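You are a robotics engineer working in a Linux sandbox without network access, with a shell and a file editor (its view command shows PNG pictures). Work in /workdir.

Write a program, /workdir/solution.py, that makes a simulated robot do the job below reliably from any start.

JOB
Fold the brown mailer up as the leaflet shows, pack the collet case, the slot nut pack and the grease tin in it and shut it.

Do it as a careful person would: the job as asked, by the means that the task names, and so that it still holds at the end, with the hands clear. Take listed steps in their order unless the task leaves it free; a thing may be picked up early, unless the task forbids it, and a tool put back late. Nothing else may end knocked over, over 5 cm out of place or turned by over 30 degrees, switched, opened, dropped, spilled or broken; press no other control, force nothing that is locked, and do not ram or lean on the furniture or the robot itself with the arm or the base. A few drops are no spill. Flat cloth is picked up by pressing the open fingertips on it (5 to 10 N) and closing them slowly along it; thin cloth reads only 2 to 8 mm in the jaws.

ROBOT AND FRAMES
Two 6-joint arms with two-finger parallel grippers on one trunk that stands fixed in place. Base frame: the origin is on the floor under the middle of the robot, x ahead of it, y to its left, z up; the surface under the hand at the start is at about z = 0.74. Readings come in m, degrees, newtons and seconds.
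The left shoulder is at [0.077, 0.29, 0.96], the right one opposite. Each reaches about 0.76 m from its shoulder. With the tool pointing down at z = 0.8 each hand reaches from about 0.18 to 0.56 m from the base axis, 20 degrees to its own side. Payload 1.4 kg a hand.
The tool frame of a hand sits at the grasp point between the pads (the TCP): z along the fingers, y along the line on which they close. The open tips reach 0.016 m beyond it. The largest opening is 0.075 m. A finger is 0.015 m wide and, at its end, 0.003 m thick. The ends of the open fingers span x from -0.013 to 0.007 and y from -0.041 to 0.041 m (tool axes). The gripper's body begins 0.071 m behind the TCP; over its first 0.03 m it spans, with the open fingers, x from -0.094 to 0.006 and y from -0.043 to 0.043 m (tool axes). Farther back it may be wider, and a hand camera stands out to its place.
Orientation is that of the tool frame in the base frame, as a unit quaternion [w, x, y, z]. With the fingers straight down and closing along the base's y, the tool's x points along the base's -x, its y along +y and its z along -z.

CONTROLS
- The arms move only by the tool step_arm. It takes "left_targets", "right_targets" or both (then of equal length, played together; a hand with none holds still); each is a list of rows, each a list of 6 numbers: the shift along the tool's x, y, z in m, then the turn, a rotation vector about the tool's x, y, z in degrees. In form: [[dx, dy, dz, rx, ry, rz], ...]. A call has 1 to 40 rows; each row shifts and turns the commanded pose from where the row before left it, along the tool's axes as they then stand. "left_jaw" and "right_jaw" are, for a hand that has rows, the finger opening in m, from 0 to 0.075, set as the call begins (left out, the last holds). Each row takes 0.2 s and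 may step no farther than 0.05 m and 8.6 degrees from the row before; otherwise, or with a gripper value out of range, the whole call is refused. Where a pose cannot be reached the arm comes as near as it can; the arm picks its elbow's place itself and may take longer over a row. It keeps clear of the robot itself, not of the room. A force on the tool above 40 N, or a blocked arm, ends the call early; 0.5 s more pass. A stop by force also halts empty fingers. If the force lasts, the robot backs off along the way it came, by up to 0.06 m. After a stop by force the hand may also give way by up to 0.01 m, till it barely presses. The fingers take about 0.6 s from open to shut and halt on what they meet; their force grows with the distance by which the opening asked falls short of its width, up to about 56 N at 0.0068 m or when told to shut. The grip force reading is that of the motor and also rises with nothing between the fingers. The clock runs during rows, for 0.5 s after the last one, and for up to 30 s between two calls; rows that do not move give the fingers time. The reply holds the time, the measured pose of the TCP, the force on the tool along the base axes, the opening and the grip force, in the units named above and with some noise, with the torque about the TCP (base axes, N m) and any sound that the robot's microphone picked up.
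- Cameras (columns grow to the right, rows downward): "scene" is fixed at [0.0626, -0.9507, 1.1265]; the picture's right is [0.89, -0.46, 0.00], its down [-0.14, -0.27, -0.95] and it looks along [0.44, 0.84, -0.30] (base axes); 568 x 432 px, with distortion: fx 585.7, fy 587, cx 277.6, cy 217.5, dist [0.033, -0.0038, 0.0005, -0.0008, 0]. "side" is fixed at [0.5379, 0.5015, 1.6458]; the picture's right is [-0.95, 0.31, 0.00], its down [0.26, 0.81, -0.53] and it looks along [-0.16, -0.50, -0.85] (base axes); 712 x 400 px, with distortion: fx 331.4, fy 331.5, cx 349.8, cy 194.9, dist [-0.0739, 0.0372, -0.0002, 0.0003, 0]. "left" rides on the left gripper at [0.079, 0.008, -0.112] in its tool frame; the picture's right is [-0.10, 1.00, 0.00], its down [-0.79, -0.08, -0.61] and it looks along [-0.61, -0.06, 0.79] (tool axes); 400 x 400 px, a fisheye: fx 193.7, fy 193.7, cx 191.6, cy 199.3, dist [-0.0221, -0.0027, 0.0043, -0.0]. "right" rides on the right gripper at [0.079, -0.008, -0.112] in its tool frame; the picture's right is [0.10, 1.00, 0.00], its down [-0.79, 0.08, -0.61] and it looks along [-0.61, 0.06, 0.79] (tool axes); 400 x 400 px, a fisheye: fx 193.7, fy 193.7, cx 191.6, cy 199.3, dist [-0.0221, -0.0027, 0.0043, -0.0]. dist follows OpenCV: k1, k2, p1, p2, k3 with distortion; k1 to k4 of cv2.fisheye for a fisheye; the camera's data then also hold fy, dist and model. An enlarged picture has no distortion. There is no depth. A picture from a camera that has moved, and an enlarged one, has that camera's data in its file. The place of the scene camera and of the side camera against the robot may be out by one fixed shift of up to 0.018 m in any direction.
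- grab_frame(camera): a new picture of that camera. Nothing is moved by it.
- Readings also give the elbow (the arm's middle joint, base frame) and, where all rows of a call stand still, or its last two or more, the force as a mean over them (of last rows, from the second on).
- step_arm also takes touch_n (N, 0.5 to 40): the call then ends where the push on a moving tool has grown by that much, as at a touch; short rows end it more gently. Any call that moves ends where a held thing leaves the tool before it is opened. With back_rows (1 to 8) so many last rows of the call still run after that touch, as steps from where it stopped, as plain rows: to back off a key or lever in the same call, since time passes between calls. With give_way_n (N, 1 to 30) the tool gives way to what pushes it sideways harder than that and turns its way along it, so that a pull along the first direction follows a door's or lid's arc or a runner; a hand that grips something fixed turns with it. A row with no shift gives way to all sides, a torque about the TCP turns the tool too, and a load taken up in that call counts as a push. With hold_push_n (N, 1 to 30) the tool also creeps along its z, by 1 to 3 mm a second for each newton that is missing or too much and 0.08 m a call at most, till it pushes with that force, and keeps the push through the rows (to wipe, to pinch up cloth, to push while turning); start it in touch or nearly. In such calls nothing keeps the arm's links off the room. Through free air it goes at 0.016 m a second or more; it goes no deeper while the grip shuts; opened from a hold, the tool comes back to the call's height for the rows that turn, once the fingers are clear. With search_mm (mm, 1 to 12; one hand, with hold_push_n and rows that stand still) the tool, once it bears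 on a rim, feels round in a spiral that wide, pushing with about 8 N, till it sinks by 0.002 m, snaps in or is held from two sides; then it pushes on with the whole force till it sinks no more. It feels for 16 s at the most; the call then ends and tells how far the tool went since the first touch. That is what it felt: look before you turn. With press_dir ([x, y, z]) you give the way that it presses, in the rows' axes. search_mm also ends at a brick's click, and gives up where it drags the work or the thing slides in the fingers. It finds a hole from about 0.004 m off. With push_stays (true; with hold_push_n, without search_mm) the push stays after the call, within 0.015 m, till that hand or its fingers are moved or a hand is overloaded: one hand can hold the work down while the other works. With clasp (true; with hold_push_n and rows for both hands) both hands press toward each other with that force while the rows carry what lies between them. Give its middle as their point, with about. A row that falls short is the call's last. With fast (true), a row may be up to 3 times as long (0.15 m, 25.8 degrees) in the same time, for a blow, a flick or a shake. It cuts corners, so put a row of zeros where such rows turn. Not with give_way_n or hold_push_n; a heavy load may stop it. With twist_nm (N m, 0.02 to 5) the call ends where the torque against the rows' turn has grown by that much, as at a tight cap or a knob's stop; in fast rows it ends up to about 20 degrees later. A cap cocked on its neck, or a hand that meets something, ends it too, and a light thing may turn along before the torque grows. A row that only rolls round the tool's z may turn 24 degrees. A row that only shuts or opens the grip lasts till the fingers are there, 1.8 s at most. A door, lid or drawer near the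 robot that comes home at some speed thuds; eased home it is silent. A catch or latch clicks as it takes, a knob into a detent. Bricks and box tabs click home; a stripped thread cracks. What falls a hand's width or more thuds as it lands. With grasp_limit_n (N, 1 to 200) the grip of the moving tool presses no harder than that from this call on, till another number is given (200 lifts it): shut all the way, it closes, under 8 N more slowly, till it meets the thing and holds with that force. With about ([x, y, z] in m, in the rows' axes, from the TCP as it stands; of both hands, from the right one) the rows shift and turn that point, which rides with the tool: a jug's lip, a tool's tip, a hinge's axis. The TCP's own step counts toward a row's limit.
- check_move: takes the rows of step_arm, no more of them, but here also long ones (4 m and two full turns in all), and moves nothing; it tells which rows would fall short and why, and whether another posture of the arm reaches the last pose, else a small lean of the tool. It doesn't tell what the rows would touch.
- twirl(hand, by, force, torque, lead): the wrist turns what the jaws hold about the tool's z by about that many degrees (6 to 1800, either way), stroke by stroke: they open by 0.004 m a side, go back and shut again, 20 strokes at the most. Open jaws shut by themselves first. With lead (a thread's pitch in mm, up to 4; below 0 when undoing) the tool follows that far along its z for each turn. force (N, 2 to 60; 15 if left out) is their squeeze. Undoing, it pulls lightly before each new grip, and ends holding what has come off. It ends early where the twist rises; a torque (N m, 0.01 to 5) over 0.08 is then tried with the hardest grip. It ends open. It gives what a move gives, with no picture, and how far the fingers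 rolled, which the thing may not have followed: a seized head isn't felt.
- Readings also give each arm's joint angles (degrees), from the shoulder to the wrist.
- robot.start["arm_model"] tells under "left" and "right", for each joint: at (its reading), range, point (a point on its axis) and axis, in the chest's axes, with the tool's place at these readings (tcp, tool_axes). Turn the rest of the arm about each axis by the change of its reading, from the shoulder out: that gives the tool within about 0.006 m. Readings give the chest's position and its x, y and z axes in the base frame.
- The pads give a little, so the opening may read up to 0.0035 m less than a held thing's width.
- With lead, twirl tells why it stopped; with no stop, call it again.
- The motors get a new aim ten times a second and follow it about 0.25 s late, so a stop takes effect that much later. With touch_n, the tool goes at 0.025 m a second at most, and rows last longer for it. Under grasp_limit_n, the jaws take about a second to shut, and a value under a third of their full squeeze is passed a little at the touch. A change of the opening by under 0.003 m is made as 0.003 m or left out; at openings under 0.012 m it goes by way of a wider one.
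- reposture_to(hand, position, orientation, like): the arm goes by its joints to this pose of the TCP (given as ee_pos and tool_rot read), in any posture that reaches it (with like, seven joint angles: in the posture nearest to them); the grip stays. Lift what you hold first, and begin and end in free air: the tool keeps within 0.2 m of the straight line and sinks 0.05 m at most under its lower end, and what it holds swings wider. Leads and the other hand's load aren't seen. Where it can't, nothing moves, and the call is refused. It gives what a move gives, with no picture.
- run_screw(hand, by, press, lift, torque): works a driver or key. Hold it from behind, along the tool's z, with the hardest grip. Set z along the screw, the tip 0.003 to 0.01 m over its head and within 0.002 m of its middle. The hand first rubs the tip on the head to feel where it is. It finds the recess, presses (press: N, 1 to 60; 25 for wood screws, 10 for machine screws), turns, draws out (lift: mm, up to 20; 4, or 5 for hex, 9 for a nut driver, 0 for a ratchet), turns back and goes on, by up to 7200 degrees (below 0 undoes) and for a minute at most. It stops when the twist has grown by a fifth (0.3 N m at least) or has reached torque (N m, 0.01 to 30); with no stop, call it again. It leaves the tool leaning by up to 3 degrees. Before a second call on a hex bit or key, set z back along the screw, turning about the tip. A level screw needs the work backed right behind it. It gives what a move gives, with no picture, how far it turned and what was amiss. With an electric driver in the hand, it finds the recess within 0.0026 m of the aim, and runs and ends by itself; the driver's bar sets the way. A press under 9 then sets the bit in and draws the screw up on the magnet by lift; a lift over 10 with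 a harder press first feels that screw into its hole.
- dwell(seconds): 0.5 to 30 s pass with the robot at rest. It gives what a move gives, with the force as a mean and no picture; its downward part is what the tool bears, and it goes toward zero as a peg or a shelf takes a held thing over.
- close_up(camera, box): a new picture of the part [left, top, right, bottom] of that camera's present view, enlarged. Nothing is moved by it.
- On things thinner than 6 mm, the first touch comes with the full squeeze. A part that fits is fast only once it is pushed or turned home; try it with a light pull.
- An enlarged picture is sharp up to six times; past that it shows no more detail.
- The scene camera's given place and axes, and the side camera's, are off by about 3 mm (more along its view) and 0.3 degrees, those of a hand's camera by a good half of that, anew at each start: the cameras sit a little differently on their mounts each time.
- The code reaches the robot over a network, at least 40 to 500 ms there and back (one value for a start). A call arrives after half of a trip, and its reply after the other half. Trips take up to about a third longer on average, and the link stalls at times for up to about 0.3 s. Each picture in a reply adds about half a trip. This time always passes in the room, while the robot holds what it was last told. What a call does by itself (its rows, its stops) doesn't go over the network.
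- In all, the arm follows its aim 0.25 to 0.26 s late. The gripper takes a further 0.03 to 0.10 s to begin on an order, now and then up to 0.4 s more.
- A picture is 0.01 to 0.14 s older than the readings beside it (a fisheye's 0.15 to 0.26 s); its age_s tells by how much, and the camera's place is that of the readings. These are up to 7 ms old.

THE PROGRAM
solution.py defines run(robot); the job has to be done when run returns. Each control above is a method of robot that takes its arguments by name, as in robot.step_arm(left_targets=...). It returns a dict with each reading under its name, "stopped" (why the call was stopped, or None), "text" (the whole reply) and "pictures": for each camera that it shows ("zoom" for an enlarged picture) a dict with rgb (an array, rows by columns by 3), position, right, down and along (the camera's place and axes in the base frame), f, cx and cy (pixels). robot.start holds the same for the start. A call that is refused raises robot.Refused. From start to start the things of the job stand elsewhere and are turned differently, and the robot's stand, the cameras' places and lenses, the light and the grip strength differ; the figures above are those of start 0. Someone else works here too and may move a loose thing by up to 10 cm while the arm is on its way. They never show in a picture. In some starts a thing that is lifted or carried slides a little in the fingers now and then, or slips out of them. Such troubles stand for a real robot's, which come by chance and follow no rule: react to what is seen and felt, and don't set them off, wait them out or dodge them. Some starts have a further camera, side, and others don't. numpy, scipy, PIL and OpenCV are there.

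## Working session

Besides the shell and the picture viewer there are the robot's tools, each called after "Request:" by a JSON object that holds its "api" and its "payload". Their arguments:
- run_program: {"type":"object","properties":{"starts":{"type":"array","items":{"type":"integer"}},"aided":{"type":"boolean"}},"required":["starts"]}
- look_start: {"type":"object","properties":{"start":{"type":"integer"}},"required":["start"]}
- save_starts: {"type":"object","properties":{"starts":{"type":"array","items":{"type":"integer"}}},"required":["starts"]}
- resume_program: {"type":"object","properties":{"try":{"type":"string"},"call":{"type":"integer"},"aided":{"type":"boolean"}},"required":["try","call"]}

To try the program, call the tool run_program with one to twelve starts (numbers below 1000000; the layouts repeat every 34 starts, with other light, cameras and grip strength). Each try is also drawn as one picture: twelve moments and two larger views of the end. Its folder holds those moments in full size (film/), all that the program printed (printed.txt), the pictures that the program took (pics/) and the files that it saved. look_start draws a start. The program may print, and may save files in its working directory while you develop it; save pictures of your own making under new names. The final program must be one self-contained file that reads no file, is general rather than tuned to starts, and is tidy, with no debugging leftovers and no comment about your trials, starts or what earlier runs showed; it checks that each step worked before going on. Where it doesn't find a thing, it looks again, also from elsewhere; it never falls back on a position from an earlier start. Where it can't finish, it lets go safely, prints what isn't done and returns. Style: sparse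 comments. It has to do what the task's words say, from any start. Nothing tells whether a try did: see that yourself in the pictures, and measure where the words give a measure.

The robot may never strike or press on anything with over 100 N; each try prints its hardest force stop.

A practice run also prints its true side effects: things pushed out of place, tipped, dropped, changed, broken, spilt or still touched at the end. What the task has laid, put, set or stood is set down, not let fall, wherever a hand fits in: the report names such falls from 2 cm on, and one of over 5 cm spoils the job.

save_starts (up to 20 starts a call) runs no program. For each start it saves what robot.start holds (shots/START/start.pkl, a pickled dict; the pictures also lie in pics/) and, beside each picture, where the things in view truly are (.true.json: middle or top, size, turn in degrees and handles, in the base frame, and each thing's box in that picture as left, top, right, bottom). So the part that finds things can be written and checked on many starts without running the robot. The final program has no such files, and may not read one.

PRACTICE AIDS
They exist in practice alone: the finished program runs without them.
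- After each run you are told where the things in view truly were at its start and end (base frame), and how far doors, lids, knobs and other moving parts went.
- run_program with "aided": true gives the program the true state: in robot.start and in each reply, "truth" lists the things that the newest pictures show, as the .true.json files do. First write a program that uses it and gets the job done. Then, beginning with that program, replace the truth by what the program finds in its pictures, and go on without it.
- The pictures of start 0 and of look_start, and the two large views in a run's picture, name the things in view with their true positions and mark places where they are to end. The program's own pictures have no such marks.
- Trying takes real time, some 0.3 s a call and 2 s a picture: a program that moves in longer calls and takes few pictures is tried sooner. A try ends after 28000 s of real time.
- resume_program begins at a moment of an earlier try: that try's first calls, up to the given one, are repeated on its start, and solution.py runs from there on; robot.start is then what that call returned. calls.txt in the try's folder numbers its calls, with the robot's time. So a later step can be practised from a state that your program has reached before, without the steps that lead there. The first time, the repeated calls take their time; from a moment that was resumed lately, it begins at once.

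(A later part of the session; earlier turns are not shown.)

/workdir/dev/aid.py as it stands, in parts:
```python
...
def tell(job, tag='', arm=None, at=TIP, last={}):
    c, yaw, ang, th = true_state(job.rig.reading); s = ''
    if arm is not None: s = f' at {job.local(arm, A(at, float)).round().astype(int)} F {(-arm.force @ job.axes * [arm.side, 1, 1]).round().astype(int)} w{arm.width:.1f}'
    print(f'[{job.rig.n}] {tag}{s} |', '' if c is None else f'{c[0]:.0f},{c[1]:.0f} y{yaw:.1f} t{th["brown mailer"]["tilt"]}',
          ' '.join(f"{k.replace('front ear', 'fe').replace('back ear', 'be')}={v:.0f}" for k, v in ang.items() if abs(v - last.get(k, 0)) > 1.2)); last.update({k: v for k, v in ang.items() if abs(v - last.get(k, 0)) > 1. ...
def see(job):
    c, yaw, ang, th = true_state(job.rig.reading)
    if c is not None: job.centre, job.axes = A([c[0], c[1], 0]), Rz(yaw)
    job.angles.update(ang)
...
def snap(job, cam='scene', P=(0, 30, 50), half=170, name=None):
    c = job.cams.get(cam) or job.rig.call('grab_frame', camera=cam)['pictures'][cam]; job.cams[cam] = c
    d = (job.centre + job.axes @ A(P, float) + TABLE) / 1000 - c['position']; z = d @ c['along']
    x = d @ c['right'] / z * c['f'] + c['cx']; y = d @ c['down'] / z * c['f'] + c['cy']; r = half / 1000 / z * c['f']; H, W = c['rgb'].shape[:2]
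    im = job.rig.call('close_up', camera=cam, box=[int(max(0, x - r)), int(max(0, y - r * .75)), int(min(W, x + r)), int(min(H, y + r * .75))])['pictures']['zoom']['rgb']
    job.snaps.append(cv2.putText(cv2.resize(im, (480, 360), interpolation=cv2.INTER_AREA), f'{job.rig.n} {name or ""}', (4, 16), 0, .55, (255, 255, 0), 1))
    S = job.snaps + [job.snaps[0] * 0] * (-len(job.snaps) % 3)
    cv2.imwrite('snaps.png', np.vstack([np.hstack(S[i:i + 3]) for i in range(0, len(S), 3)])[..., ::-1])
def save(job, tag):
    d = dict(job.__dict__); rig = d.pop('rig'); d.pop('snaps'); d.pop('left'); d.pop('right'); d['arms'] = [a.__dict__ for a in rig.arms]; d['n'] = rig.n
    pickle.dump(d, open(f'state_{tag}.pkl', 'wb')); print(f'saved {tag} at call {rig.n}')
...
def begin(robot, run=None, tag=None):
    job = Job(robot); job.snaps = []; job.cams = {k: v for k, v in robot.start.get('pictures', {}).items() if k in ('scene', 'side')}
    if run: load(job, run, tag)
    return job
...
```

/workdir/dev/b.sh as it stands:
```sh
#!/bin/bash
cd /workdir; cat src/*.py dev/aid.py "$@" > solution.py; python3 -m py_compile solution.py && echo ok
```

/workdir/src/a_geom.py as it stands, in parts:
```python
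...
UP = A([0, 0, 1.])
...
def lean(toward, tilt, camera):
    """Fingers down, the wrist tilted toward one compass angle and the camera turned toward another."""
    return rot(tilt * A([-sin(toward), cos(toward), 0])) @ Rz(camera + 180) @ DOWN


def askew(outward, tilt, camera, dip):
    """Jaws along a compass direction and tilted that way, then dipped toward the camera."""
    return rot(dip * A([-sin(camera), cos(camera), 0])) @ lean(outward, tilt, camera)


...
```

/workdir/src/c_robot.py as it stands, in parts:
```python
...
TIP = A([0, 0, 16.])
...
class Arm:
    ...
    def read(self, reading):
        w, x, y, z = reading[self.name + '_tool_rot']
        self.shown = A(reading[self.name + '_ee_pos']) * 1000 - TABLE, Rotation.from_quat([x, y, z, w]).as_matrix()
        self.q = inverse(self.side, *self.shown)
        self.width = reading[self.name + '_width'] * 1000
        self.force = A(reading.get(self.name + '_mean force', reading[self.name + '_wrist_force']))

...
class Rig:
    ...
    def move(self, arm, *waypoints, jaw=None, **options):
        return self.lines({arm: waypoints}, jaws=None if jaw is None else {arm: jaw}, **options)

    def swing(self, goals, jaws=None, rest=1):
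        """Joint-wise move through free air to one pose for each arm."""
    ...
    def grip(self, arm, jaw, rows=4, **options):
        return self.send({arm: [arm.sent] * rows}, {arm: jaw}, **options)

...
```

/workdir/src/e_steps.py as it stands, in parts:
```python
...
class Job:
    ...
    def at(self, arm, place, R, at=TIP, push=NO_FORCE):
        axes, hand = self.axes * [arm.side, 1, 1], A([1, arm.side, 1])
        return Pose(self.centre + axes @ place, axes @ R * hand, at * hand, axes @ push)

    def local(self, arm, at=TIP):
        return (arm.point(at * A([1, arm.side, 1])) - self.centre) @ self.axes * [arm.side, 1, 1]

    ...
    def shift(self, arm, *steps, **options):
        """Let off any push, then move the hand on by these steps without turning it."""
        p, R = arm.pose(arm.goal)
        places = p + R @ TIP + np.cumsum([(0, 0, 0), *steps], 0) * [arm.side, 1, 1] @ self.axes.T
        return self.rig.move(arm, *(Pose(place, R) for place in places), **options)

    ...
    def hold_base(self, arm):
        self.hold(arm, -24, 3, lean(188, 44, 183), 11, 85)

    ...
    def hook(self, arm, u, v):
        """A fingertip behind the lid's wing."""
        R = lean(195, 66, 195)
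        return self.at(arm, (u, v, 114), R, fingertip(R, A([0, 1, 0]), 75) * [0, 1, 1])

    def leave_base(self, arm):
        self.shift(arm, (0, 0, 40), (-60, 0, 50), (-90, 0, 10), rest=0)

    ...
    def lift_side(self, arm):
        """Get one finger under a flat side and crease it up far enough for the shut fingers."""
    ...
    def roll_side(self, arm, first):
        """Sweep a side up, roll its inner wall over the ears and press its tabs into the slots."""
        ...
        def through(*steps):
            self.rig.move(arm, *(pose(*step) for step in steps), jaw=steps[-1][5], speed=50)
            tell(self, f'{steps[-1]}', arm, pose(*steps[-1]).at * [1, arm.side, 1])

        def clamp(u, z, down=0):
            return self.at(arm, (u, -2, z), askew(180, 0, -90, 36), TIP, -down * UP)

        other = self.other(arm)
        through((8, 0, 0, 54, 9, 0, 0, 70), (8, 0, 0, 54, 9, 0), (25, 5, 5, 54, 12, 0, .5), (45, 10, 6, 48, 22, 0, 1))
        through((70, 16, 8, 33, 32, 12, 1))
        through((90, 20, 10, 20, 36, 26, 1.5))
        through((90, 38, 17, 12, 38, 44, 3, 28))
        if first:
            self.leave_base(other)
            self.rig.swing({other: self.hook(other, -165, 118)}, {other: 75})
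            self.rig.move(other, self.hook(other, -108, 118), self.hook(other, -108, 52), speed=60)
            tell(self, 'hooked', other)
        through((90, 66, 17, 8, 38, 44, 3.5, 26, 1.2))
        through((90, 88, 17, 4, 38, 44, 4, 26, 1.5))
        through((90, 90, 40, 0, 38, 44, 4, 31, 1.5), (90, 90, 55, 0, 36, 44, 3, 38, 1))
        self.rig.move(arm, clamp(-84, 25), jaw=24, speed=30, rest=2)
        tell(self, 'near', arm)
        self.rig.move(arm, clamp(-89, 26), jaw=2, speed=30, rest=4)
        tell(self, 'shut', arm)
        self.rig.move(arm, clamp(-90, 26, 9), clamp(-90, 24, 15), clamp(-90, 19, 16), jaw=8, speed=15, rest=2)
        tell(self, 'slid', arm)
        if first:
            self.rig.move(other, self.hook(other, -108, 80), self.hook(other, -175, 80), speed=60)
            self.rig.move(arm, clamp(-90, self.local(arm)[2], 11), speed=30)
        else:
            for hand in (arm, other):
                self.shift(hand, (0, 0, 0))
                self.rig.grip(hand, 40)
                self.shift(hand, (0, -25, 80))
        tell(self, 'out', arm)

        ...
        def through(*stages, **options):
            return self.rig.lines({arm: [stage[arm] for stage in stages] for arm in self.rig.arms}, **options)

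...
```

Request:
{"api": "resume_program", "payload": {"try": "043_start9", "call": 125, "aided": true}}

```text
start 9: the program ran to its end; ended at 468 s after 63 calls; force stops 0; side effects: none; picture: runs/055_start9/film.png
truly, at the start (base frame, m): brown mailer middle [0.358, 0.008, 0.741], turned -91.0 degrees; collet case middle [0.331, -0.247, 0.75], turned 106.0 degrees; brown mailer inside top [0.362, 0.008, 0.743], turned -91.0 degrees; slot nut pack middle [0.457, -0.354, 0.751], turned -76.0 degrees; grease tin middle [0.347, 0.286, 0.749], turned -118.0 degrees; brown mailer right inner wall middle [0.354, -0.171, 0.741], turned to 0.0 degrees (shut 90.0, open 0.0); brown mailer right wall top middle [0.354, -0.142, 0.741], turned to 0.0 degrees (shut 90.0, open 0.0); brown mailer left front ear middle [0.281, 0.123, 0.741], turned to -0.0 degrees (shut 90.0, open 0.0); brown mailer left outer wall middle [0.361, 0.128, 0.741], turned to -0.0 degrees (shut 90.0, open 0.0); brown mailer left wall top middle [0.361, 0.158, 0.741], turned to 0.0 degrees (shut 90.0, open 0.0); brown mailer right outer wall middle [0.355, -0.112, 0.741], turned to -0.0 degrees (shut 90.0, open 0.0); brown mailer left inner wall middle [0.362, 0.187, 0.741], turned to 0.0 degrees (shut 90.0, open 0.0); brown mailer front wall middle [0.278, 0.01, 0.741], turned to 0.0 degrees (shut 90.0, open 0.0); brown mailer right front ear middle [0.276, -0.104, 0.741], turned to -0.0 degrees (shut 90.0, open 0.0); brown mailer right back ear middle [0.434, -0.107, 0.741], turned to 0.0 degrees (shut 90.0, open 0.0); brown mailer left back ear middle [0.44, 0.12, 0.741], turned to 0.0 degrees (shut 90.0, open 0.0)
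truly, at the end (base frame, m): brown mailer middle [0.396, 0.034, 0.741], turned -88.0 degrees; collet case middle [0.331, -0.247, 0.75], turned 106.0 degrees; brown mailer inside top [0.4, 0.034, 0.743], turned -88.0 degrees; slot nut pack middle [0.457, -0.354, 0.751], turned -76.0 degrees; grease tin middle [0.344, 0.285, 0.749], turned -118.0 degrees; brown mailer right inner wall middle [0.399, -0.065, 0.797], turned to 64.9 degrees (shut 90.0, open 0.0); brown mailer left inner wall middle [0.393, 0.134, 0.795], turned to 65.1 degrees (shut 90.0, open 0.0); brown mailer right wall top middle [0.4, -0.091, 0.787], turned to 46.6 degrees (shut 90.0, open 0.0); brown mailer left front ear middle [0.36, 0.126, 0.769], turned to 83.6 degrees (shut 90.0, open 0.0); brown mailer left wall top middle [0.393, 0.16, 0.786], turned to 50.6 degrees (shut 90.0, open 0.0); brown mailer right front ear middle [0.365, -0.059, 0.769], turned to 83.3 degrees (shut 90.0, open 0.0); brown mailer right outer wall middle [0.399, -0.075, 0.763], turned to 52.1 degrees (shut 90.0, open 0.0); brown mailer left outer wall middle [0.393, 0.144, 0.762], turned to 50.8 degrees (shut 90.0, open 0.0); brown mailer right lid wing middle [0.471, -0.065, 0.847], turned to 1.0 degrees (shut 90.0, open 0.0); brown mailer right back ear middle [0.435, -0.059, 0.77], turned to 79.2 degrees (shut 90.0, open 0.0); brown mailer left lid wing middle [0.465, 0.137, 0.847], turned to 2.1 degrees (shut 90.0, open 0.0)
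truly, parts that move: brown mailer right inner wall turns from 90 (shut) to 0 (open) degrees: 0 at the start, 0 to 109.7 on the way, 64.9 at the end; brown mailer right wall top turns from 90 (shut) to 0 (open) degrees: 0 at the start, 0 to 89.1 on the way, 46.6 at the end; brown mailer left front ear turns from 90 (shut) to 0 (open) degrees: -0 at the start, -0 to 90.1 on the way, 83.6 at the end; brown mailer left outer wall turns from 90 (shut) to 0 (open) degrees: -0 at the start, -0.5 to 90.5 on the way, 50.8 at the end; brown mailer left wall top turns from 90 (shut) to 0 (open) degrees: 0 at the start, 0 to 91.7 on the way, 50.6 at the end; brown mailer right outer wall turns from 90 (shut) to 0 (open) degrees: -0 at the start, -0 to 91 on the way, 52.1 at the end; brown mailer left inner wall turns from 90 (shut) to 0 (open) degrees: 0 at the start, -0.1 to 110.8 on the way, 65.1 at the end; brown mailer front wall turns from 90 (shut) to 0 (open) degrees: 0 at the start, 0 to 84.3 on the way, 84.2 at the end
-1] w25.8 | 399,35 y-86.9 t0 feR=90 beR=91 outerR=90 topR=22 innerR=9
[146] (90, 38, 17, 12, 38, 44, 3, 28) at [-62  -3  82] F [ 1  1 -2] w43.8 | 399,35 y-86.9 t0 feR=94 beR=93 topR=40 innerR=14
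[149] hooked at [-101   19  117] F [ 1 -1  2] w75.0 | 399,36 y-86.3 t0 back=88 lid=2 wingL=5 feR=90 beR=90 topR=42
[150] (90, 66, 17, 8, 38, 44, 3.5, 26, 1.2) at [-55  -3  65] F [ 1  0 -3] w43.8 | 399,36 y-86.3 t0 topR=66
[151] (90, 88, 17, 4, 38, 44, 4, 26, 1.5) at [-55  -3  53] F [ 0  1 -3] w43.9 | 399,36 y-86.3 t0 topR=73 innerR=28
[152] (90, 90, 55, 0, 36, 44, 3, 38, 1) at [-64  -2  26] F [ 0  1 -3] w43.9 | 399,36 y-86.3 t0 topR=84 innerR=64
[153] near at [-86  -2  26] F [ 1  2 -1] w24.2 | 398,31 y-85.5 t0 front=84 wingL=3 outerR=89 topR=89 innerR=67
[154] shut at [-88  -1  27] F [-1  0  0] w8.6 | 399,36 y-85.7 t0 topR=71 innerR=109
[155] slid at [-89  -5  23] F [  1   3 -24] w8.6 | 399,36 y-85.7 t1 
[157] out at [-89  -3  25] F [-2  0 -6] w8.6 | 399,36 y-85.7 t1 
saved r at call 157
[162] prised 54 r52 at [-180   -3   42] F [ 4  0 -1] w52.3 | 400,35 y-86.2 t0 outerL=1 topL=36 innerL=16
[163] let go at [-204   -2   48] F [-1 -1  1] w52.0 | 400,35 y-86.2 t0 outerL=-0 topL=14 innerL=2
[170] under at [-190   -6    3] F [ 0 -1  0] w32.0 | 400,35 y-86.4 t0 
[172] (45, 10, 6, 48, 22, 0, 1) at [-155   -5   72] F [ 1 -1  0] w0.0 | 400,35 y-86.4 t1 back=87 beL=81 outerL=39 topL=21 innerL=5 outerR=90
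[173] (70, 16, 8, 33, 32, 12, 1) at [-115   -6   92] F [ 2 -2  1] w11.9 | 400,35 y-86.4 t1 beL=86 outerL=65 topL=25 innerL=8
[174] (90, 20, 10, 20, 36, 26, 1.5) at [-77  -5  91] F [ 2  1 -1] w25.9 | 400,35 y-86.3 t0 feL=90 beL=90 outerL=90
[175] (90, 38, 17, 12, 38, 44, 3, 28) at [-67  -5  80] F [ 1  1 -2] w43.9 | 400,35 y-86.3 t0 topL=41 innerL=13
[176] (90, 66, 17, 8, 38, 44, 3.5, 26, 1.2) at [-59  -6  64] F [ 1  1 -2] w43.9 | 400,35 y-86.3 t0 topL=69
[177] (90, 88, 17, 4, 38, 44, 4, 26, 1.5) at [-60  -6  51] F [ 0  1 -3] w43.9 | 400,35 y-86.3 t0 topL=88 innerL=17
[178] (90, 90, 55, 0, 36, 44, 3, 38, 1) at [-66  -4  27] F [-2  1 -3] w44.0 | 400,35 y-86.3 t0 topL=91 innerL=57
[179] near at [-83  -4  27] F [ 0  1 -1] w24.2 | 400,35 y-86.3 t0 innerL=63
[180] shut at [-90  -4  28] F [-2 -1  0] w8.6 | 400,35 y-86.6 t0 topL=69 innerL=111
[181] slid at [-91  -8  23] F [  0   3 -24] w8.6 | 400,35 y-86.6 t0 
[187] out at [-92 -28 101] F [0 0 1] w39.6 | 396,34 y-88.4 t0 front=83 back=80 feL=84 outerL=51 topL=51 innerL=65 feR=83 beR=79 outerR=52 topR=47 innerR=65
saved e at call 188
```

```bash
cd /workdir; cat > dev/x1.py <<'E'
def run(robot):
    job = begin(robot, '048_start9', 'p'); rig = job.rig; L, R = rig.arms; see(job); arm = R
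    Q = askew(180, 0, -90, 36); g = lambda t: tell(job, f"{t} g{rig.reading['right_gripper_force']}", arm)
    rig.move(arm, job.at(arm, (-84, -2, 25), Q), jaw=24, speed=30, rest=2); g('near')
    rig.move(arm, job.at(arm, (-89, -2, 26), Q), jaw=2, speed=30, rest=4); g('shut')
    rig.grip(arm, arm.width + .7); g('ease')
    for z, f in ((26, 6), (24, 10), (20, 13)):
        rig.move(arm, job.at(arm, (-90, -2, z), Q, TIP, -f * UP), speed=15, rest=2); g('slide')
    job.shift(arm, (0, 0, 0)); rig.grip(arm, 30); g('open')
E
dev/b.sh dev/x1.py
```

```text
ok
```

Request:
{"api": "resume_program", "payload": {"try": "048_start9", "call": 154, "aided": true}}

```text
start 9: the program ran to its end; ended at 406 s after 8 calls; force stops 0; side effects: none; picture: runs/056_start9/film.png
truly, at the start (base frame, m): brown mailer middle [0.358, 0.008, 0.741], turned -91.0 degrees; collet case middle [0.331, -0.247, 0.75], turned 106.0 degrees; brown mailer inside top [0.362, 0.008, 0.743], turned -91.0 degrees; slot nut pack middle [0.457, -0.354, 0.751], turned -76.0 degrees; grease tin middle [0.347, 0.286, 0.749], turned -118.0 degrees; brown mailer right inner wall middle [0.354, -0.171, 0.741], turned to 0.0 degrees (shut 90.0, open 0.0); brown mailer right wall top middle [0.354, -0.142, 0.741], turned to 0.0 degrees (shut 90.0, open 0.0); brown mailer left front ear middle [0.281, 0.123, 0.741], turned to -0.0 degrees (shut 90.0, open 0.0); brown mailer left outer wall middle [0.361, 0.128, 0.741], turned to -0.0 degrees (shut 90.0, open 0.0); brown mailer left wall top middle [0.361, 0.158, 0.741], turned to 0.0 degrees (shut 90.0, open 0.0); brown mailer right outer wall middle [0.355, -0.112, 0.741], turned to -0.0 degrees (shut 90.0, open 0.0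); brown mailer left inner wall middle [0.362, 0.187, 0.741], turned to 0.0 degrees (shut 90.0, open 0.0); brown mailer front wall middle [0.278, 0.01, 0.741], turned to 0.0 degrees (shut 90.0, open 0.0); brown mailer right front ear middle [0.276, -0.104, 0.741], turned to -0.0 degrees (shut 90.0, open 0.0); brown mailer right back ear middle [0.434, -0.107, 0.741], turned to 0.0 degrees (shut 90.0, open 0.0); brown mailer left back ear middle [0.44, 0.12, 0.741], turned to 0.0 degrees (shut 90.0, open 0.0)
truly, at the end (base frame, m): brown mailer middle [0.394, 0.028, 0.741], turned -85.0 degrees; collet case middle [0.331, -0.247, 0.75], turned 106.0 degrees; brown mailer inside top [0.398, 0.029, 0.743], turned -85.0 degrees; slot nut pack middle [0.457, -0.354, 0.751], turned -76.0 degrees; grease tin middle [0.347, 0.286, 0.749], turned -118.0 degrees; brown mailer right outer wall middle [0.402, -0.065, 0.768], turned to 89.5 degrees (shut 90.0, open 0.0); brown mailer right inner wall middle [0.401, -0.058, 0.769], turned to 97.3 degrees (shut 90.0, open 0.0); brown mailer right front ear middle [0.37, -0.064, 0.768], turned to 89.4 degrees (shut 90.0, open 0.0); brown mailer right wall top middle [0.402, -0.062, 0.795], turned to 81.8 degrees (shut 90.0, open 0.0); brown mailer left lid wing middle [0.441, 0.134, 0.848], turned to 2.3 degrees (shut 90.0, open 0.0); brown mailer front wall middle [0.339, 0.024, 0.768], turned to 87.7 degrees (shut 90.0, open 0.0); brown mailer left back ear middle [0.417, 0.125, 0.767], turned to 78.5 degrees (shut 90.0, open 0.0); brown mailer right lid wing middle [0.459, -0.068, 0.848], turned to 1.1 degrees (shut 90.0, open 0.0); brown mailer left front ear middle [0.354, 0.118, 0.768], turned to 83.1 degrees (shut 90.0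, open 0.0); brown mailer back wall middle [0.449, 0.033, 0.768], turned to 88.2 degrees (shut 90.0, open 0.0); brown mailer left outer wall middle [0.384, 0.148, 0.742], turned to 0.0 degrees (shut 90.0, open 0.0)
truly, parts that move: brown mailer right inner wall turns from 90 (shut) to 0 (open) degrees: 0 at the start, 0 to 109.7 on the way, 97.3 at the end; brown mailer right wall top turns from 90 (shut) to 0 (open) degrees: 0 at the start, 0 to 91.8 on the way, 81.8 at the end; brown mailer left front ear turns from 90 (shut) to 0 (open) degrees: -0 at the start, -0 to 83.5 on the way, 83.1 at the end; brown mailer left outer wall turns from 90 (shut) to 0 (open) degrees: -0 at the start, -0 to 0.3 on the way, 0 at the end; brown mailer left wall top turns from 90 (shut) to 0 (open) degrees: 0 at the start, 0 to 0 on the way, 0 at the end; brown mailer right outer wall turns from 90 (shut) to 0 (open) degrees: -0 at the start, -0 to 89.9 on the way, 89.5 at the end; brown mailer left inner wall turns from 90 (shut) to 0 (open) degrees: 0 at the start, 0 to 0 on the way, 0 at the end; brown mailer front wall turns from 90 (shut) to 0 (open) degrees: 0 at the start, 0 to 87.7 on the way, 87.7 at the end
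[155] near g1.6 at [-83  -1  26] F [-1 -1  0] w24.4 | 396,30 y-84.9 t0 front=84 back=88 lid=1 feL=83 beL=79 wingL=2 feR=89 outerR=89 topR=92 innerR=64
[156] shut g44.4 at [-86  -1  27] F [0 0 0] w8.6 | 396,34 y-84.9 t1 back=89 outerR=90 topR=71 innerR=109
[157] ease g5.2 at [-87  -1  27] F [0 0 0] w9.4 | 396,32 y-84.5 t0 topR=70
[158] slide g5.2 at [-89  -2  26] F [-2 -1 -4] w9.4 | 396,32 y-84.9 t1 topR=74 innerR=107
  [159] text: heard: click, click
[159] slide g5.7 at [-89  -3  22] F [-1  0 -9] w9.4 | 396,32 y-85.1 t1 front=87 topR=81 innerR=99
[160] slide g5.4 at [-93 -10   9] F [-2 -1 -8] w9.4 | 394,29 y-85.1 t0 
[162] open g0.1 at [-92  -6  12] F [0 0 0] w30.4 | 394,28 y-85.1 t0 innerR=97
```

```bash
cd /workdir; python3 - <<'E'
s=open('src/e_steps.py').read()
s=s.replace("""        self.rig.move(arm, clamp(-90, 26, 9), clamp(-90, 24, 15), clamp(-90, 19, 16), jaw=8, speed=15, rest=2)
""","""        self.rig.grip(arm, arm.width + .7)
        self.rig.move(arm, clamp(-90, 26, 6), clamp(-90, 23, 9), clamp(-90, 17, 9.5), speed=15, rest=2)
""")
s=s.replace("""            self.rig.move(arm, clamp(-90, self.local(arm)[2], 11), speed=30)
""","""            self.rig.move(arm, clamp(-90, self.local(arm)[2], 11), jaw=3, speed=30)
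""")
open('src/e_steps.py','w').write(s)
E
cat > dev/x1.py <<'E'
def run(robot):
    job = begin(robot, '043_start9', 'h'); rig = job.rig; L, R = rig.arms
    job.leave_base(R); see(job); job.hold_base(L); see(job)
    job.lift_side(R); job.roll_side(R, True); see(job); save(job, 'r')
    rig.swing({L: job.at(L, (-215, 0, 100), lean(195, 30, 240))})
    job.lift_side(L); job.roll_side(L, False); see(job); snap(job, 'side', (0, 0, 40), 150); snap(job, 'scene', (0, 0, 60), 170)
    save(job, 'e')
E
dev/b.sh dev/x1.py
```

```text
ok
```

Request:
{"api": "resume_program", "payload": {"try": "043_start9", "call": 125, "aided": true}}

```text
start 9: the program ran to its end; ended at 468 s after 65 calls; force stops 0; side effects: none; picture: runs/057_start9/film.png
truly, at the start (base frame, m): brown mailer middle [0.358, 0.008, 0.741], turned -91.0 degrees; collet case middle [0.331, -0.247, 0.75], turned 106.0 degrees; brown mailer inside top [0.362, 0.008, 0.743], turned -91.0 degrees; slot nut pack middle [0.457, -0.354, 0.751], turned -76.0 degrees; grease tin middle [0.347, 0.286, 0.749], turned -118.0 degrees; brown mailer right inner wall middle [0.354, -0.171, 0.741], turned to 0.0 degrees (shut 90.0, open 0.0); brown mailer right wall top middle [0.354, -0.142, 0.741], turned to 0.0 degrees (shut 90.0, open 0.0); brown mailer left front ear middle [0.281, 0.123, 0.741], turned to -0.0 degrees (shut 90.0, open 0.0); brown mailer left outer wall middle [0.361, 0.128, 0.741], turned to -0.0 degrees (shut 90.0, open 0.0); brown mailer left wall top middle [0.361, 0.158, 0.741], turned to 0.0 degrees (shut 90.0, open 0.0); brown mailer right outer wall middle [0.355, -0.112, 0.741], turned to -0.0 degrees (shut 90.0, open 0.0); brown mailer left inner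 wall middle [0.362, 0.187, 0.741], turned to 0.0 degrees (shut 90.0, open 0.0); brown mailer front wall middle [0.278, 0.01, 0.741], turned to 0.0 degrees (shut 90.0, open 0.0); brown mailer right front ear middle [0.276, -0.104, 0.741], turned to -0.0 degrees (shut 90.0, open 0.0); brown mailer right back ear middle [0.434, -0.107, 0.741], turned to 0.0 degrees (shut 90.0, open 0.0); brown mailer left back ear middle [0.44, 0.12, 0.741], turned to 0.0 degrees (shut 90.0, open 0.0)
truly, at the end (base frame, m): brown mailer middle [0.4, 0.034, 0.741], turned -86.0 degrees; collet case middle [0.331, -0.247, 0.75], turned 106.0 degrees; brown mailer inside top [0.404, 0.034, 0.743], turned -86.0 degrees; slot nut pack middle [0.457, -0.354, 0.751], turned -76.0 degrees; grease tin middle [0.344, 0.285, 0.749], turned -119.0 degrees; brown mailer left inner wall middle [0.393, 0.135, 0.801], turned to 45.6 degrees (shut 90.0, open 0.0); brown mailer right wall top middle [0.405, -0.056, 0.795], turned to 79.2 degrees (shut 90.0, open 0.0); brown mailer left wall top middle [0.392, 0.159, 0.786], turned to 55.4 degrees (shut 90.0, open 0.0); brown mailer right front ear middle [0.374, -0.058, 0.767], turned to 89.5 degrees (shut 90.0, open 0.0); brown mailer left front ear middle [0.363, 0.124, 0.767], turned to 84.9 degrees (shut 90.0, open 0.0); brown mailer right inner wall middle [0.405, -0.053, 0.77], turned to 99.8 degrees (shut 90.0, open 0.0); brown mailer right outer wall middle [0.406, -0.06, 0.768], turned to 89.5 degrees (shut 90.0, open 0.0); brown mailer left lid wing middle [0.449, 0.138, 0.848], turned to 2.2 degrees (shut 90.0, open 0.0); brown mailer right lid wing middle [0.462, -0.064, 0.848], turned to 1.0 degrees (shut 90.0, open 0.0); brown mailer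 left outer wall middle [0.393, 0.144, 0.762], turned to 51.0 degrees (shut 90.0, open 0.0); brown mailer right back ear middle [0.437, -0.054, 0.768], turned to 89.5 degrees (shut 90.0, open 0.0)
truly, parts that move: brown mailer right inner wall turns from 90 (shut) to 0 (open) degrees: 0 at the start, 0 to 111 on the way, 99.8 at the end; brown mailer right wall top turns from 90 (shut) to 0 (open) degrees: 0 at the start, 0 to 86.9 on the way, 79.2 at the end; brown mailer left front ear turns from 90 (shut) to 0 (open) degrees: -0 at the start, -0 to 90 on the way, 84.9 at the end; brown mailer left outer wall turns from 90 (shut) to 0 (open) degrees: -0 at the start, -0.7 to 90.5 on the way, 51 at the end; brown mailer left wall top turns from 90 (shut) to 0 (open) degrees: 0 at the start, 0 to 99.2 on the way, 55.4 at the end; brown mailer right outer wall turns from 90 (shut) to 0 (open) degrees: -0 at the start, -0 to 91 on the way, 89.5 at the end; brown mailer left inner wall turns from 90 (shut) to 0 (open) degrees: 0 at the start, 0 to 88 on the way, 45.6 at the end; brown mailer front wall turns from 90 (shut) to 0 (open) degrees: 0 at the start, 0 to 88.1 on the way, 88.1 at the end
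0 feR=90 beR=91 outerR=90 topR=22 innerR=10
[146] (90, 38, 17, 12, 38, 44, 3, 28) at [-62  -3  81] F [ 2  2 -2] w43.8 | 399,35 y-86.9 t0 feR=94 beR=93 topR=40 innerR=14
[149] hooked at [-101   19  117] F [ 0 -2  1] w75.0 | 399,36 y-86.5 t0 back=89 lid=2 wingL=4 feR=90 beR=90 topR=42
[150] (90, 66, 17, 8, 38, 44, 3.5, 26, 1.2) at [-55  -4  66] F [ 1  0 -2] w43.8 | 399,36 y-86.5 t0 topR=65
[151] (90, 88, 17, 4, 38, 44, 4, 26, 1.5) at [-55  -3  54] F [ 0  0 -2] w43.9 | 399,36 y-86.5 t0 topR=72 innerR=29
[152] (90, 90, 55, 0, 36, 44, 3, 38, 1) at [-63  -2  25] F [ 0  1 -3] w43.9 | 399,36 y-86.5 t0 topR=82 innerR=66
[153] near at [-86  -3  25] F [ 1  1 -1] w24.2 | 397,30 y-85.1 t0 back=87 wingL=3 outerR=89 topR=87 innerR=70
[154] shut at [-88  -2  26] F [-1  0  1] w8.5 | 399,36 y-86.0 t0 back=88 topR=70 innerR=110
  [156] text: heard: click, click
[156] slid at [-88  -3  18] F [  0   1 -11] w9.4 | 399,36 y-85.7 t0 front=88 topR=80 innerR=100
[158] out at [-89  -3  17] F [-2 -2 -9] w8.6 | 399,36 y-85.7 t0 
saved r at call 158
[163] prised 51 r53 at [-184   -3   41] F [ 4 -2 -1] w52.3 | 399,35 y-86.0 t0 outerL=2 topL=30 innerL=16
[164] let go at [-206   -1   45] F [-1 -1  0] w52.0 | 399,35 y-86.0 t0 outerL=-1 topL=11 innerL=2
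[170] under at [-190   -5    4] F [ 2 -1  0] w32.2 | 400,35 y-86.1 t0 
[172] (45, 10, 6, 48, 22, 0, 1) at [-155   -4   72] F [ 2 -1  1] w0.0 | 400,34 y-86.1 t1 beL=82 outerL=39 topL=17 innerL=6 outerR=90
[173] (70, 16, 8, 33, 32, 12, 1) at [-116   -4   92] F [ 2 -1  0] w11.9 | 400,34 y-86.1 t1 feL=87 beL=87 outerL=66 topL=21 innerL=8
[174] (90, 20, 10, 20, 36, 26, 1.5) at [-78  -4  92] F [ 3  0 -1] w25.9 | 400,34 y-86.2 t0 feL=90 beL=90 outerL=90
[175] (90, 38, 17, 12, 38, 44, 3, 28) at [-71  -4  78] F [ 3  1 -2] w43.8 | 400,34 y-86.0 t0 topL=38 innerL=13
[176] (90, 66, 17, 8, 38, 44, 3.5, 26, 1.2) at [-63  -4  63] F [ 2  1 -2] w43.8 | 400,34 y-86.0 t0 topL=70
[177] (90, 88, 17, 4, 38, 44, 4, 26, 1.5) at [-64  -4  49] F [ 1  1 -2] w43.9 | 400,34 y-86.0 t0 topL=99
[178] (90, 90, 55, 0, 36, 44, 3, 38, 1) at [-66  -2  27] F [-1  2 -4] w44.0 | 400,34 y-86.0 t0 innerL=48
[179] near at [-82  -2  28] F [ 0  2 -2] w24.1 | 400,34 y-86.3 t0 innerL=54
[180] shut at [-85  -2  31] F [ 2  1 -3] w14.6 | 400,34 y-86.3 t1 topL=79 innerL=88
[182] slid at [-86  -2  23] F [  0   3 -15] w16.7 | 400,34 y-86.3 t0 outerL=89 topL=83 innerL=83
[188] out at [-93 -27  97] F [0 0 1] w39.7 | 400,34 y-86.5 t0 feL=85 outerL=51 topL=55 innerL=46 topR=79
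saved e at call 190
```

```bash
cd /workdir; python3 - <<'E'
s=open('src/e_steps.py').read()
i=s.index("        self.rig.move(arm, clamp(-84, 25)"); j=s.index("        if first:\n            self.rig.move(other, self.hook(other, -108, 80)")
s=s[:i]+'''        self.rig.move(arm, clamp(-80, 15), jaw=34, speed=30, rest=2)
        tell(self, 'near', arm)
        for _ in range(3):
            self.rig.move(arm, clamp(-89, 14), jaw=2, speed=30, rest=4)
            tell(self, 'shut', arm)
            if arm.width < 10.5:
                break
            self.rig.move(arm, clamp(-84, 12), jaw=24, speed=30, rest=2)
        self.rig.grip(arm, arm.width + .7)
        self.rig.move(arm, clamp(-90, 14, 6), clamp(-90, 11, 9), clamp(-90, 6, 11), speed=15, rest=2)
        tell(self, 'slid', arm)
'''+s[j:]
s=s.replace("through((90, 88, 17, 4, 38, 44, 4, 26, 1.5))\n        through((90, 90, 40, 0, 38, 44, 4, 31, 1.5), (90, 90, 55, 0, 36, 44, 3, 38, 1))","through((90, 82, 22, 4, 38, 44, 4, 28, 1.5), (90, 86, 42, 0, 38, 44, 3.5, 34, 1.5), (90, 88, 58, 0, 36, 44, 3, 42, 1))")
open('src/e_steps.py','w').write(s)
E
dev/b.sh dev/x1.py
```

```text
ok
```

Request:
{"api": "resume_program", "payload": {"try": "043_start9", "call": 125, "aided": true}}

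```text
start 9: the program ran to its end; ended at 468 s after 64 calls; force stops 0; side effects: mailer right side is still touched; mailer right inner is still touched; picture: runs/058_start9/film.png
truly, at the start (base frame, m): brown mailer middle [0.358, 0.008, 0.741], turned -91.0 degrees; collet case middle [0.331, -0.247, 0.75], turned 106.0 degrees; brown mailer inside top [0.362, 0.008, 0.743], turned -91.0 degrees; slot nut pack middle [0.457, -0.354, 0.751], turned -76.0 degrees; grease tin middle [0.347, 0.286, 0.749], turned -118.0 degrees; brown mailer right inner wall middle [0.354, -0.171, 0.741], turned to 0.0 degrees (shut 90.0, open 0.0); brown mailer right wall top middle [0.354, -0.142, 0.741], turned to 0.0 degrees (shut 90.0, open 0.0); brown mailer left front ear middle [0.281, 0.123, 0.741], turned to -0.0 degrees (shut 90.0, open 0.0); brown mailer left outer wall middle [0.361, 0.128, 0.741], turned to -0.0 degrees (shut 90.0, open 0.0); brown mailer left wall top middle [0.361, 0.158, 0.741], turned to 0.0 degrees (shut 90.0, open 0.0); brown mailer right outer wall middle [0.355, -0.112, 0.741], turned to -0.0 degrees (shut 90.0, open 0.0); brown mailer left inner wall middle [0.362, 0.187, 0.741], turned to 0.0 degrees (shut 90.0, open 0.0); brown mailer front wall middle [0.278, 0.01, 0.741], turned to 0.0 degrees (shut 90.0, open 0.0); brown mailer right front ear middle [0.276, -0.104, 0.741], turned to -0.0 degrees (shut 90.0, open 0.0); brown mailer right back ear middle [0.434, -0.107, 0.741], turned to 0.0 degrees (shut 90.0, open 0.0); brown mailer left back ear middle [0.44, 0.12, 0.741], turned to 0.0 degrees (shut 90.0, open 0.0)
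truly, at the end (base frame, m): brown mailer middle [0.384, 0.014, 0.767], turned -90.0 degrees; collet case middle [0.331, -0.247, 0.75], turned 106.0 degrees; brown mailer inside top [0.388, 0.015, 0.768], turned -90.0 degrees; slot nut pack middle [0.457, -0.354, 0.751], turned -76.0 degrees; grease tin middle [0.347, 0.286, 0.749], turned -118.0 degrees; brown mailer right wall top middle [0.384, -0.076, 0.847], turned to 47.3 degrees (shut 90.0, open 0.0); brown mailer right inner wall middle [0.384, -0.05, 0.838], turned to 73.3 degrees (shut 90.0, open 0.0); brown mailer right front ear middle [0.353, -0.066, 0.816], turned to 87.2 degrees (shut 90.0, open 0.0); brown mailer right outer wall middle [0.384, -0.077, 0.819], turned to 71.2 degrees (shut 90.0, open 0.0); brown mailer left wall top middle [0.385, 0.116, 0.794], turned to 79.4 degrees (shut 90.0, open 0.0); brown mailer right back ear middle [0.416, -0.066, 0.817], turned to 87.2 degrees (shut 90.0, open 0.0); brown mailer left front ear middle [0.353, 0.108, 0.767], turned to 89.4 degrees (shut 90.0, open 0.0); brown mailer left inner wall middle [0.385, 0.105, 0.77], turned to 99.7 degrees (shut 90.0, open 0.0); brown mailer left outer wall middle [0.385, 0.112, 0.767], turned to 89.5 degrees (shut 90.0, open 0.0); brown mailer left lid wing middle [0.442, 0.14, 0.842], turned to 2.1 degrees (shut 90.0, open 0.0); brown mailer right lid wing middle [0.442, -0.054, 0.896], turned to 1.0 degrees (shut 90.0, open 0.0)
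truly, parts that move: brown mailer right inner wall turns from 90 (shut) to 0 (open) degrees: 0 at the start, 0 to 110.5 on the way, 73.3 at the end; brown mailer right wall top turns from 90 (shut) to 0 (open) degrees: 0 at the start, 0 to 77.8 on the way, 47.3 at the end; brown mailer left front ear turns from 90 (shut) to 0 (open) degrees: -0 at the start, -0 to 90.1 on the way, 89.4 at the end; brown mailer left outer wall turns from 90 (shut) to 0 (open) degrees: -0 at the start, -0.5 to 90.5 on the way, 89.5 at the end; brown mailer left wall top turns from 90 (shut) to 0 (open) degrees: 0 at the start, -0.1 to 85.7 on the way, 79.4 at the end; brown mailer right outer wall turns from 90 (shut) to 0 (open) degrees: -0 at the start, -0 to 90.5 on the way, 71.2 at the end; brown mailer left inner wall turns from 90 (shut) to 0 (open) degrees: 0 at the start, -0.1 to 112.8 on the way, 99.7 at the end; brown mailer front wall turns from 90 (shut) to 0 (open) degrees: 0 at the start, 0 to 87.1 on the way, 87.1 at the end
 outerR=67 topR=23 innerR=8
[145] (90, 20, 10, 20, 36, 26, 1.5) at [-75  -4  91] F [ 3  0 -1] w25.8 | 399,35 y-86.9 t0 feR=90 beR=91 outerR=90
[146] (90, 38, 17, 12, 38, 44, 3, 28) at [-61  -4  82] F [ 1  0 -3] w43.8 | 399,35 y-86.9 t0 beR=93 topR=42 innerR=14
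[149] hooked at [-101   18  117] F [ 0 -2  1] w75.0 | 399,35 y-86.5 t0 back=90 wingL=4 beR=90 topR=43
[150] (90, 66, 17, 8, 38, 44, 3.5, 26, 1.2) at [-54  -4  66] F [ 1  0 -2] w43.8 | 399,35 y-86.5 t0 topR=66
[151] (90, 88, 58, 0, 36, 44, 3, 42, 1) at [-65  -3  21] F [-1  1 -2] w43.9 | 399,35 y-86.5 t0 topR=78 innerR=75
[152] near at [-81  -1  17] F [ 1  1 -2] w34.1 | 399,30 y-86.3 t0 innerR=72
[153] shut at [-85   0  17] F [-1  0 -2] w8.5 | 399,39 y-85.7 t1 lid=2 topR=70 innerR=110
  [155] stopped: stopped in row 4 (right hand): the held thing left the tool; the commanded pose is now the measured one
[155] slid at [-85   0  17] F [ 1  1 -2] w8.4 | 399,38 y-85.7 t1 
[157] out at [-87  -3  14] F [ -1   0 -13] w8.6 | 399,38 y-85.7 t1 wingL=2
saved r at call 157
[162] prised 50 r52 at [-183    3   40] F [ 4  0 -1] w52.3 | 399,37 y-86.0 t0 outerL=2 topL=29 innerL=16
[163] let go at [-207    0   42] F [ 0 -1  0] w52.0 | 399,37 y-86.0 t1 outerL=-0 topL=11 innerL=2
[170] under at [-191    0    2] F [ 1 -1  0] w32.0 | 399,37 y-86.0 t1 
[172] (45, 10, 6, 48, 22, 0, 1) at [-155   -2   71] F [ 1 -2  1] w0.0 | 399,36 y-86.0 t1 back=87 beL=82 outerL=40 topL=16 innerL=5 topR=71 innerR=109
[173] (70, 16, 8, 33, 32, 12, 1) at [-117   -2   91] F [ 1 -1  1] w11.9 | 399,36 y-86.1 t1 beL=86 outerL=66 topL=19 innerL=7
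[174] (90, 20, 10, 20, 36, 26, 1.5) at [-79  -3  91] F [1 1 0] w25.9 | 399,36 y-86.0 t0 feL=90 beL=90 outerL=90 topL=21
[175] (90, 38, 17, 12, 38, 44, 3, 28) at [-68  -3  79] F [ 2  0 -3] w43.8 | 399,36 y-86.0 t0 topL=40 innerL=14
[176] (90, 66, 17, 8, 38, 44, 3.5, 26, 1.2) at [-60  -3  64] F [ 1  0 -3] w43.9 | 399,36 y-86.0 t0 topL=68
[177] (90, 88, 58, 0, 36, 44, 3, 42, 1) at [-65  -1  21] F [ 0  1 -2] w43.9 | 399,36 y-86.2 t0 topL=85 innerL=67
[178] near at [-77   1  18] F [ 1  1 -2] w34.1 | 399,36 y-86.3 t0 outerL=88 innerL=63
[179] shut at [-89   1  18] F [-3 -1 -1] w8.5 | 399,36 y-86.3 t0 back=85 outerL=90 topL=67 innerL=113
  [181] text: heard: click, click
[181] slid at [-89  -4   4] F [ -1   0 -11] w9.7 | 399,36 y-86.3 t0 front=84 topL=80 innerL=100
[187] out at [-92 -25  87] F [-1  0  0] w39.7 | 384,14 y-90.3 t16 front=88 back=87 lid=1 feR=87 beR=87 outerR=71 topR=47 innerR=73
saved e at call 189
```

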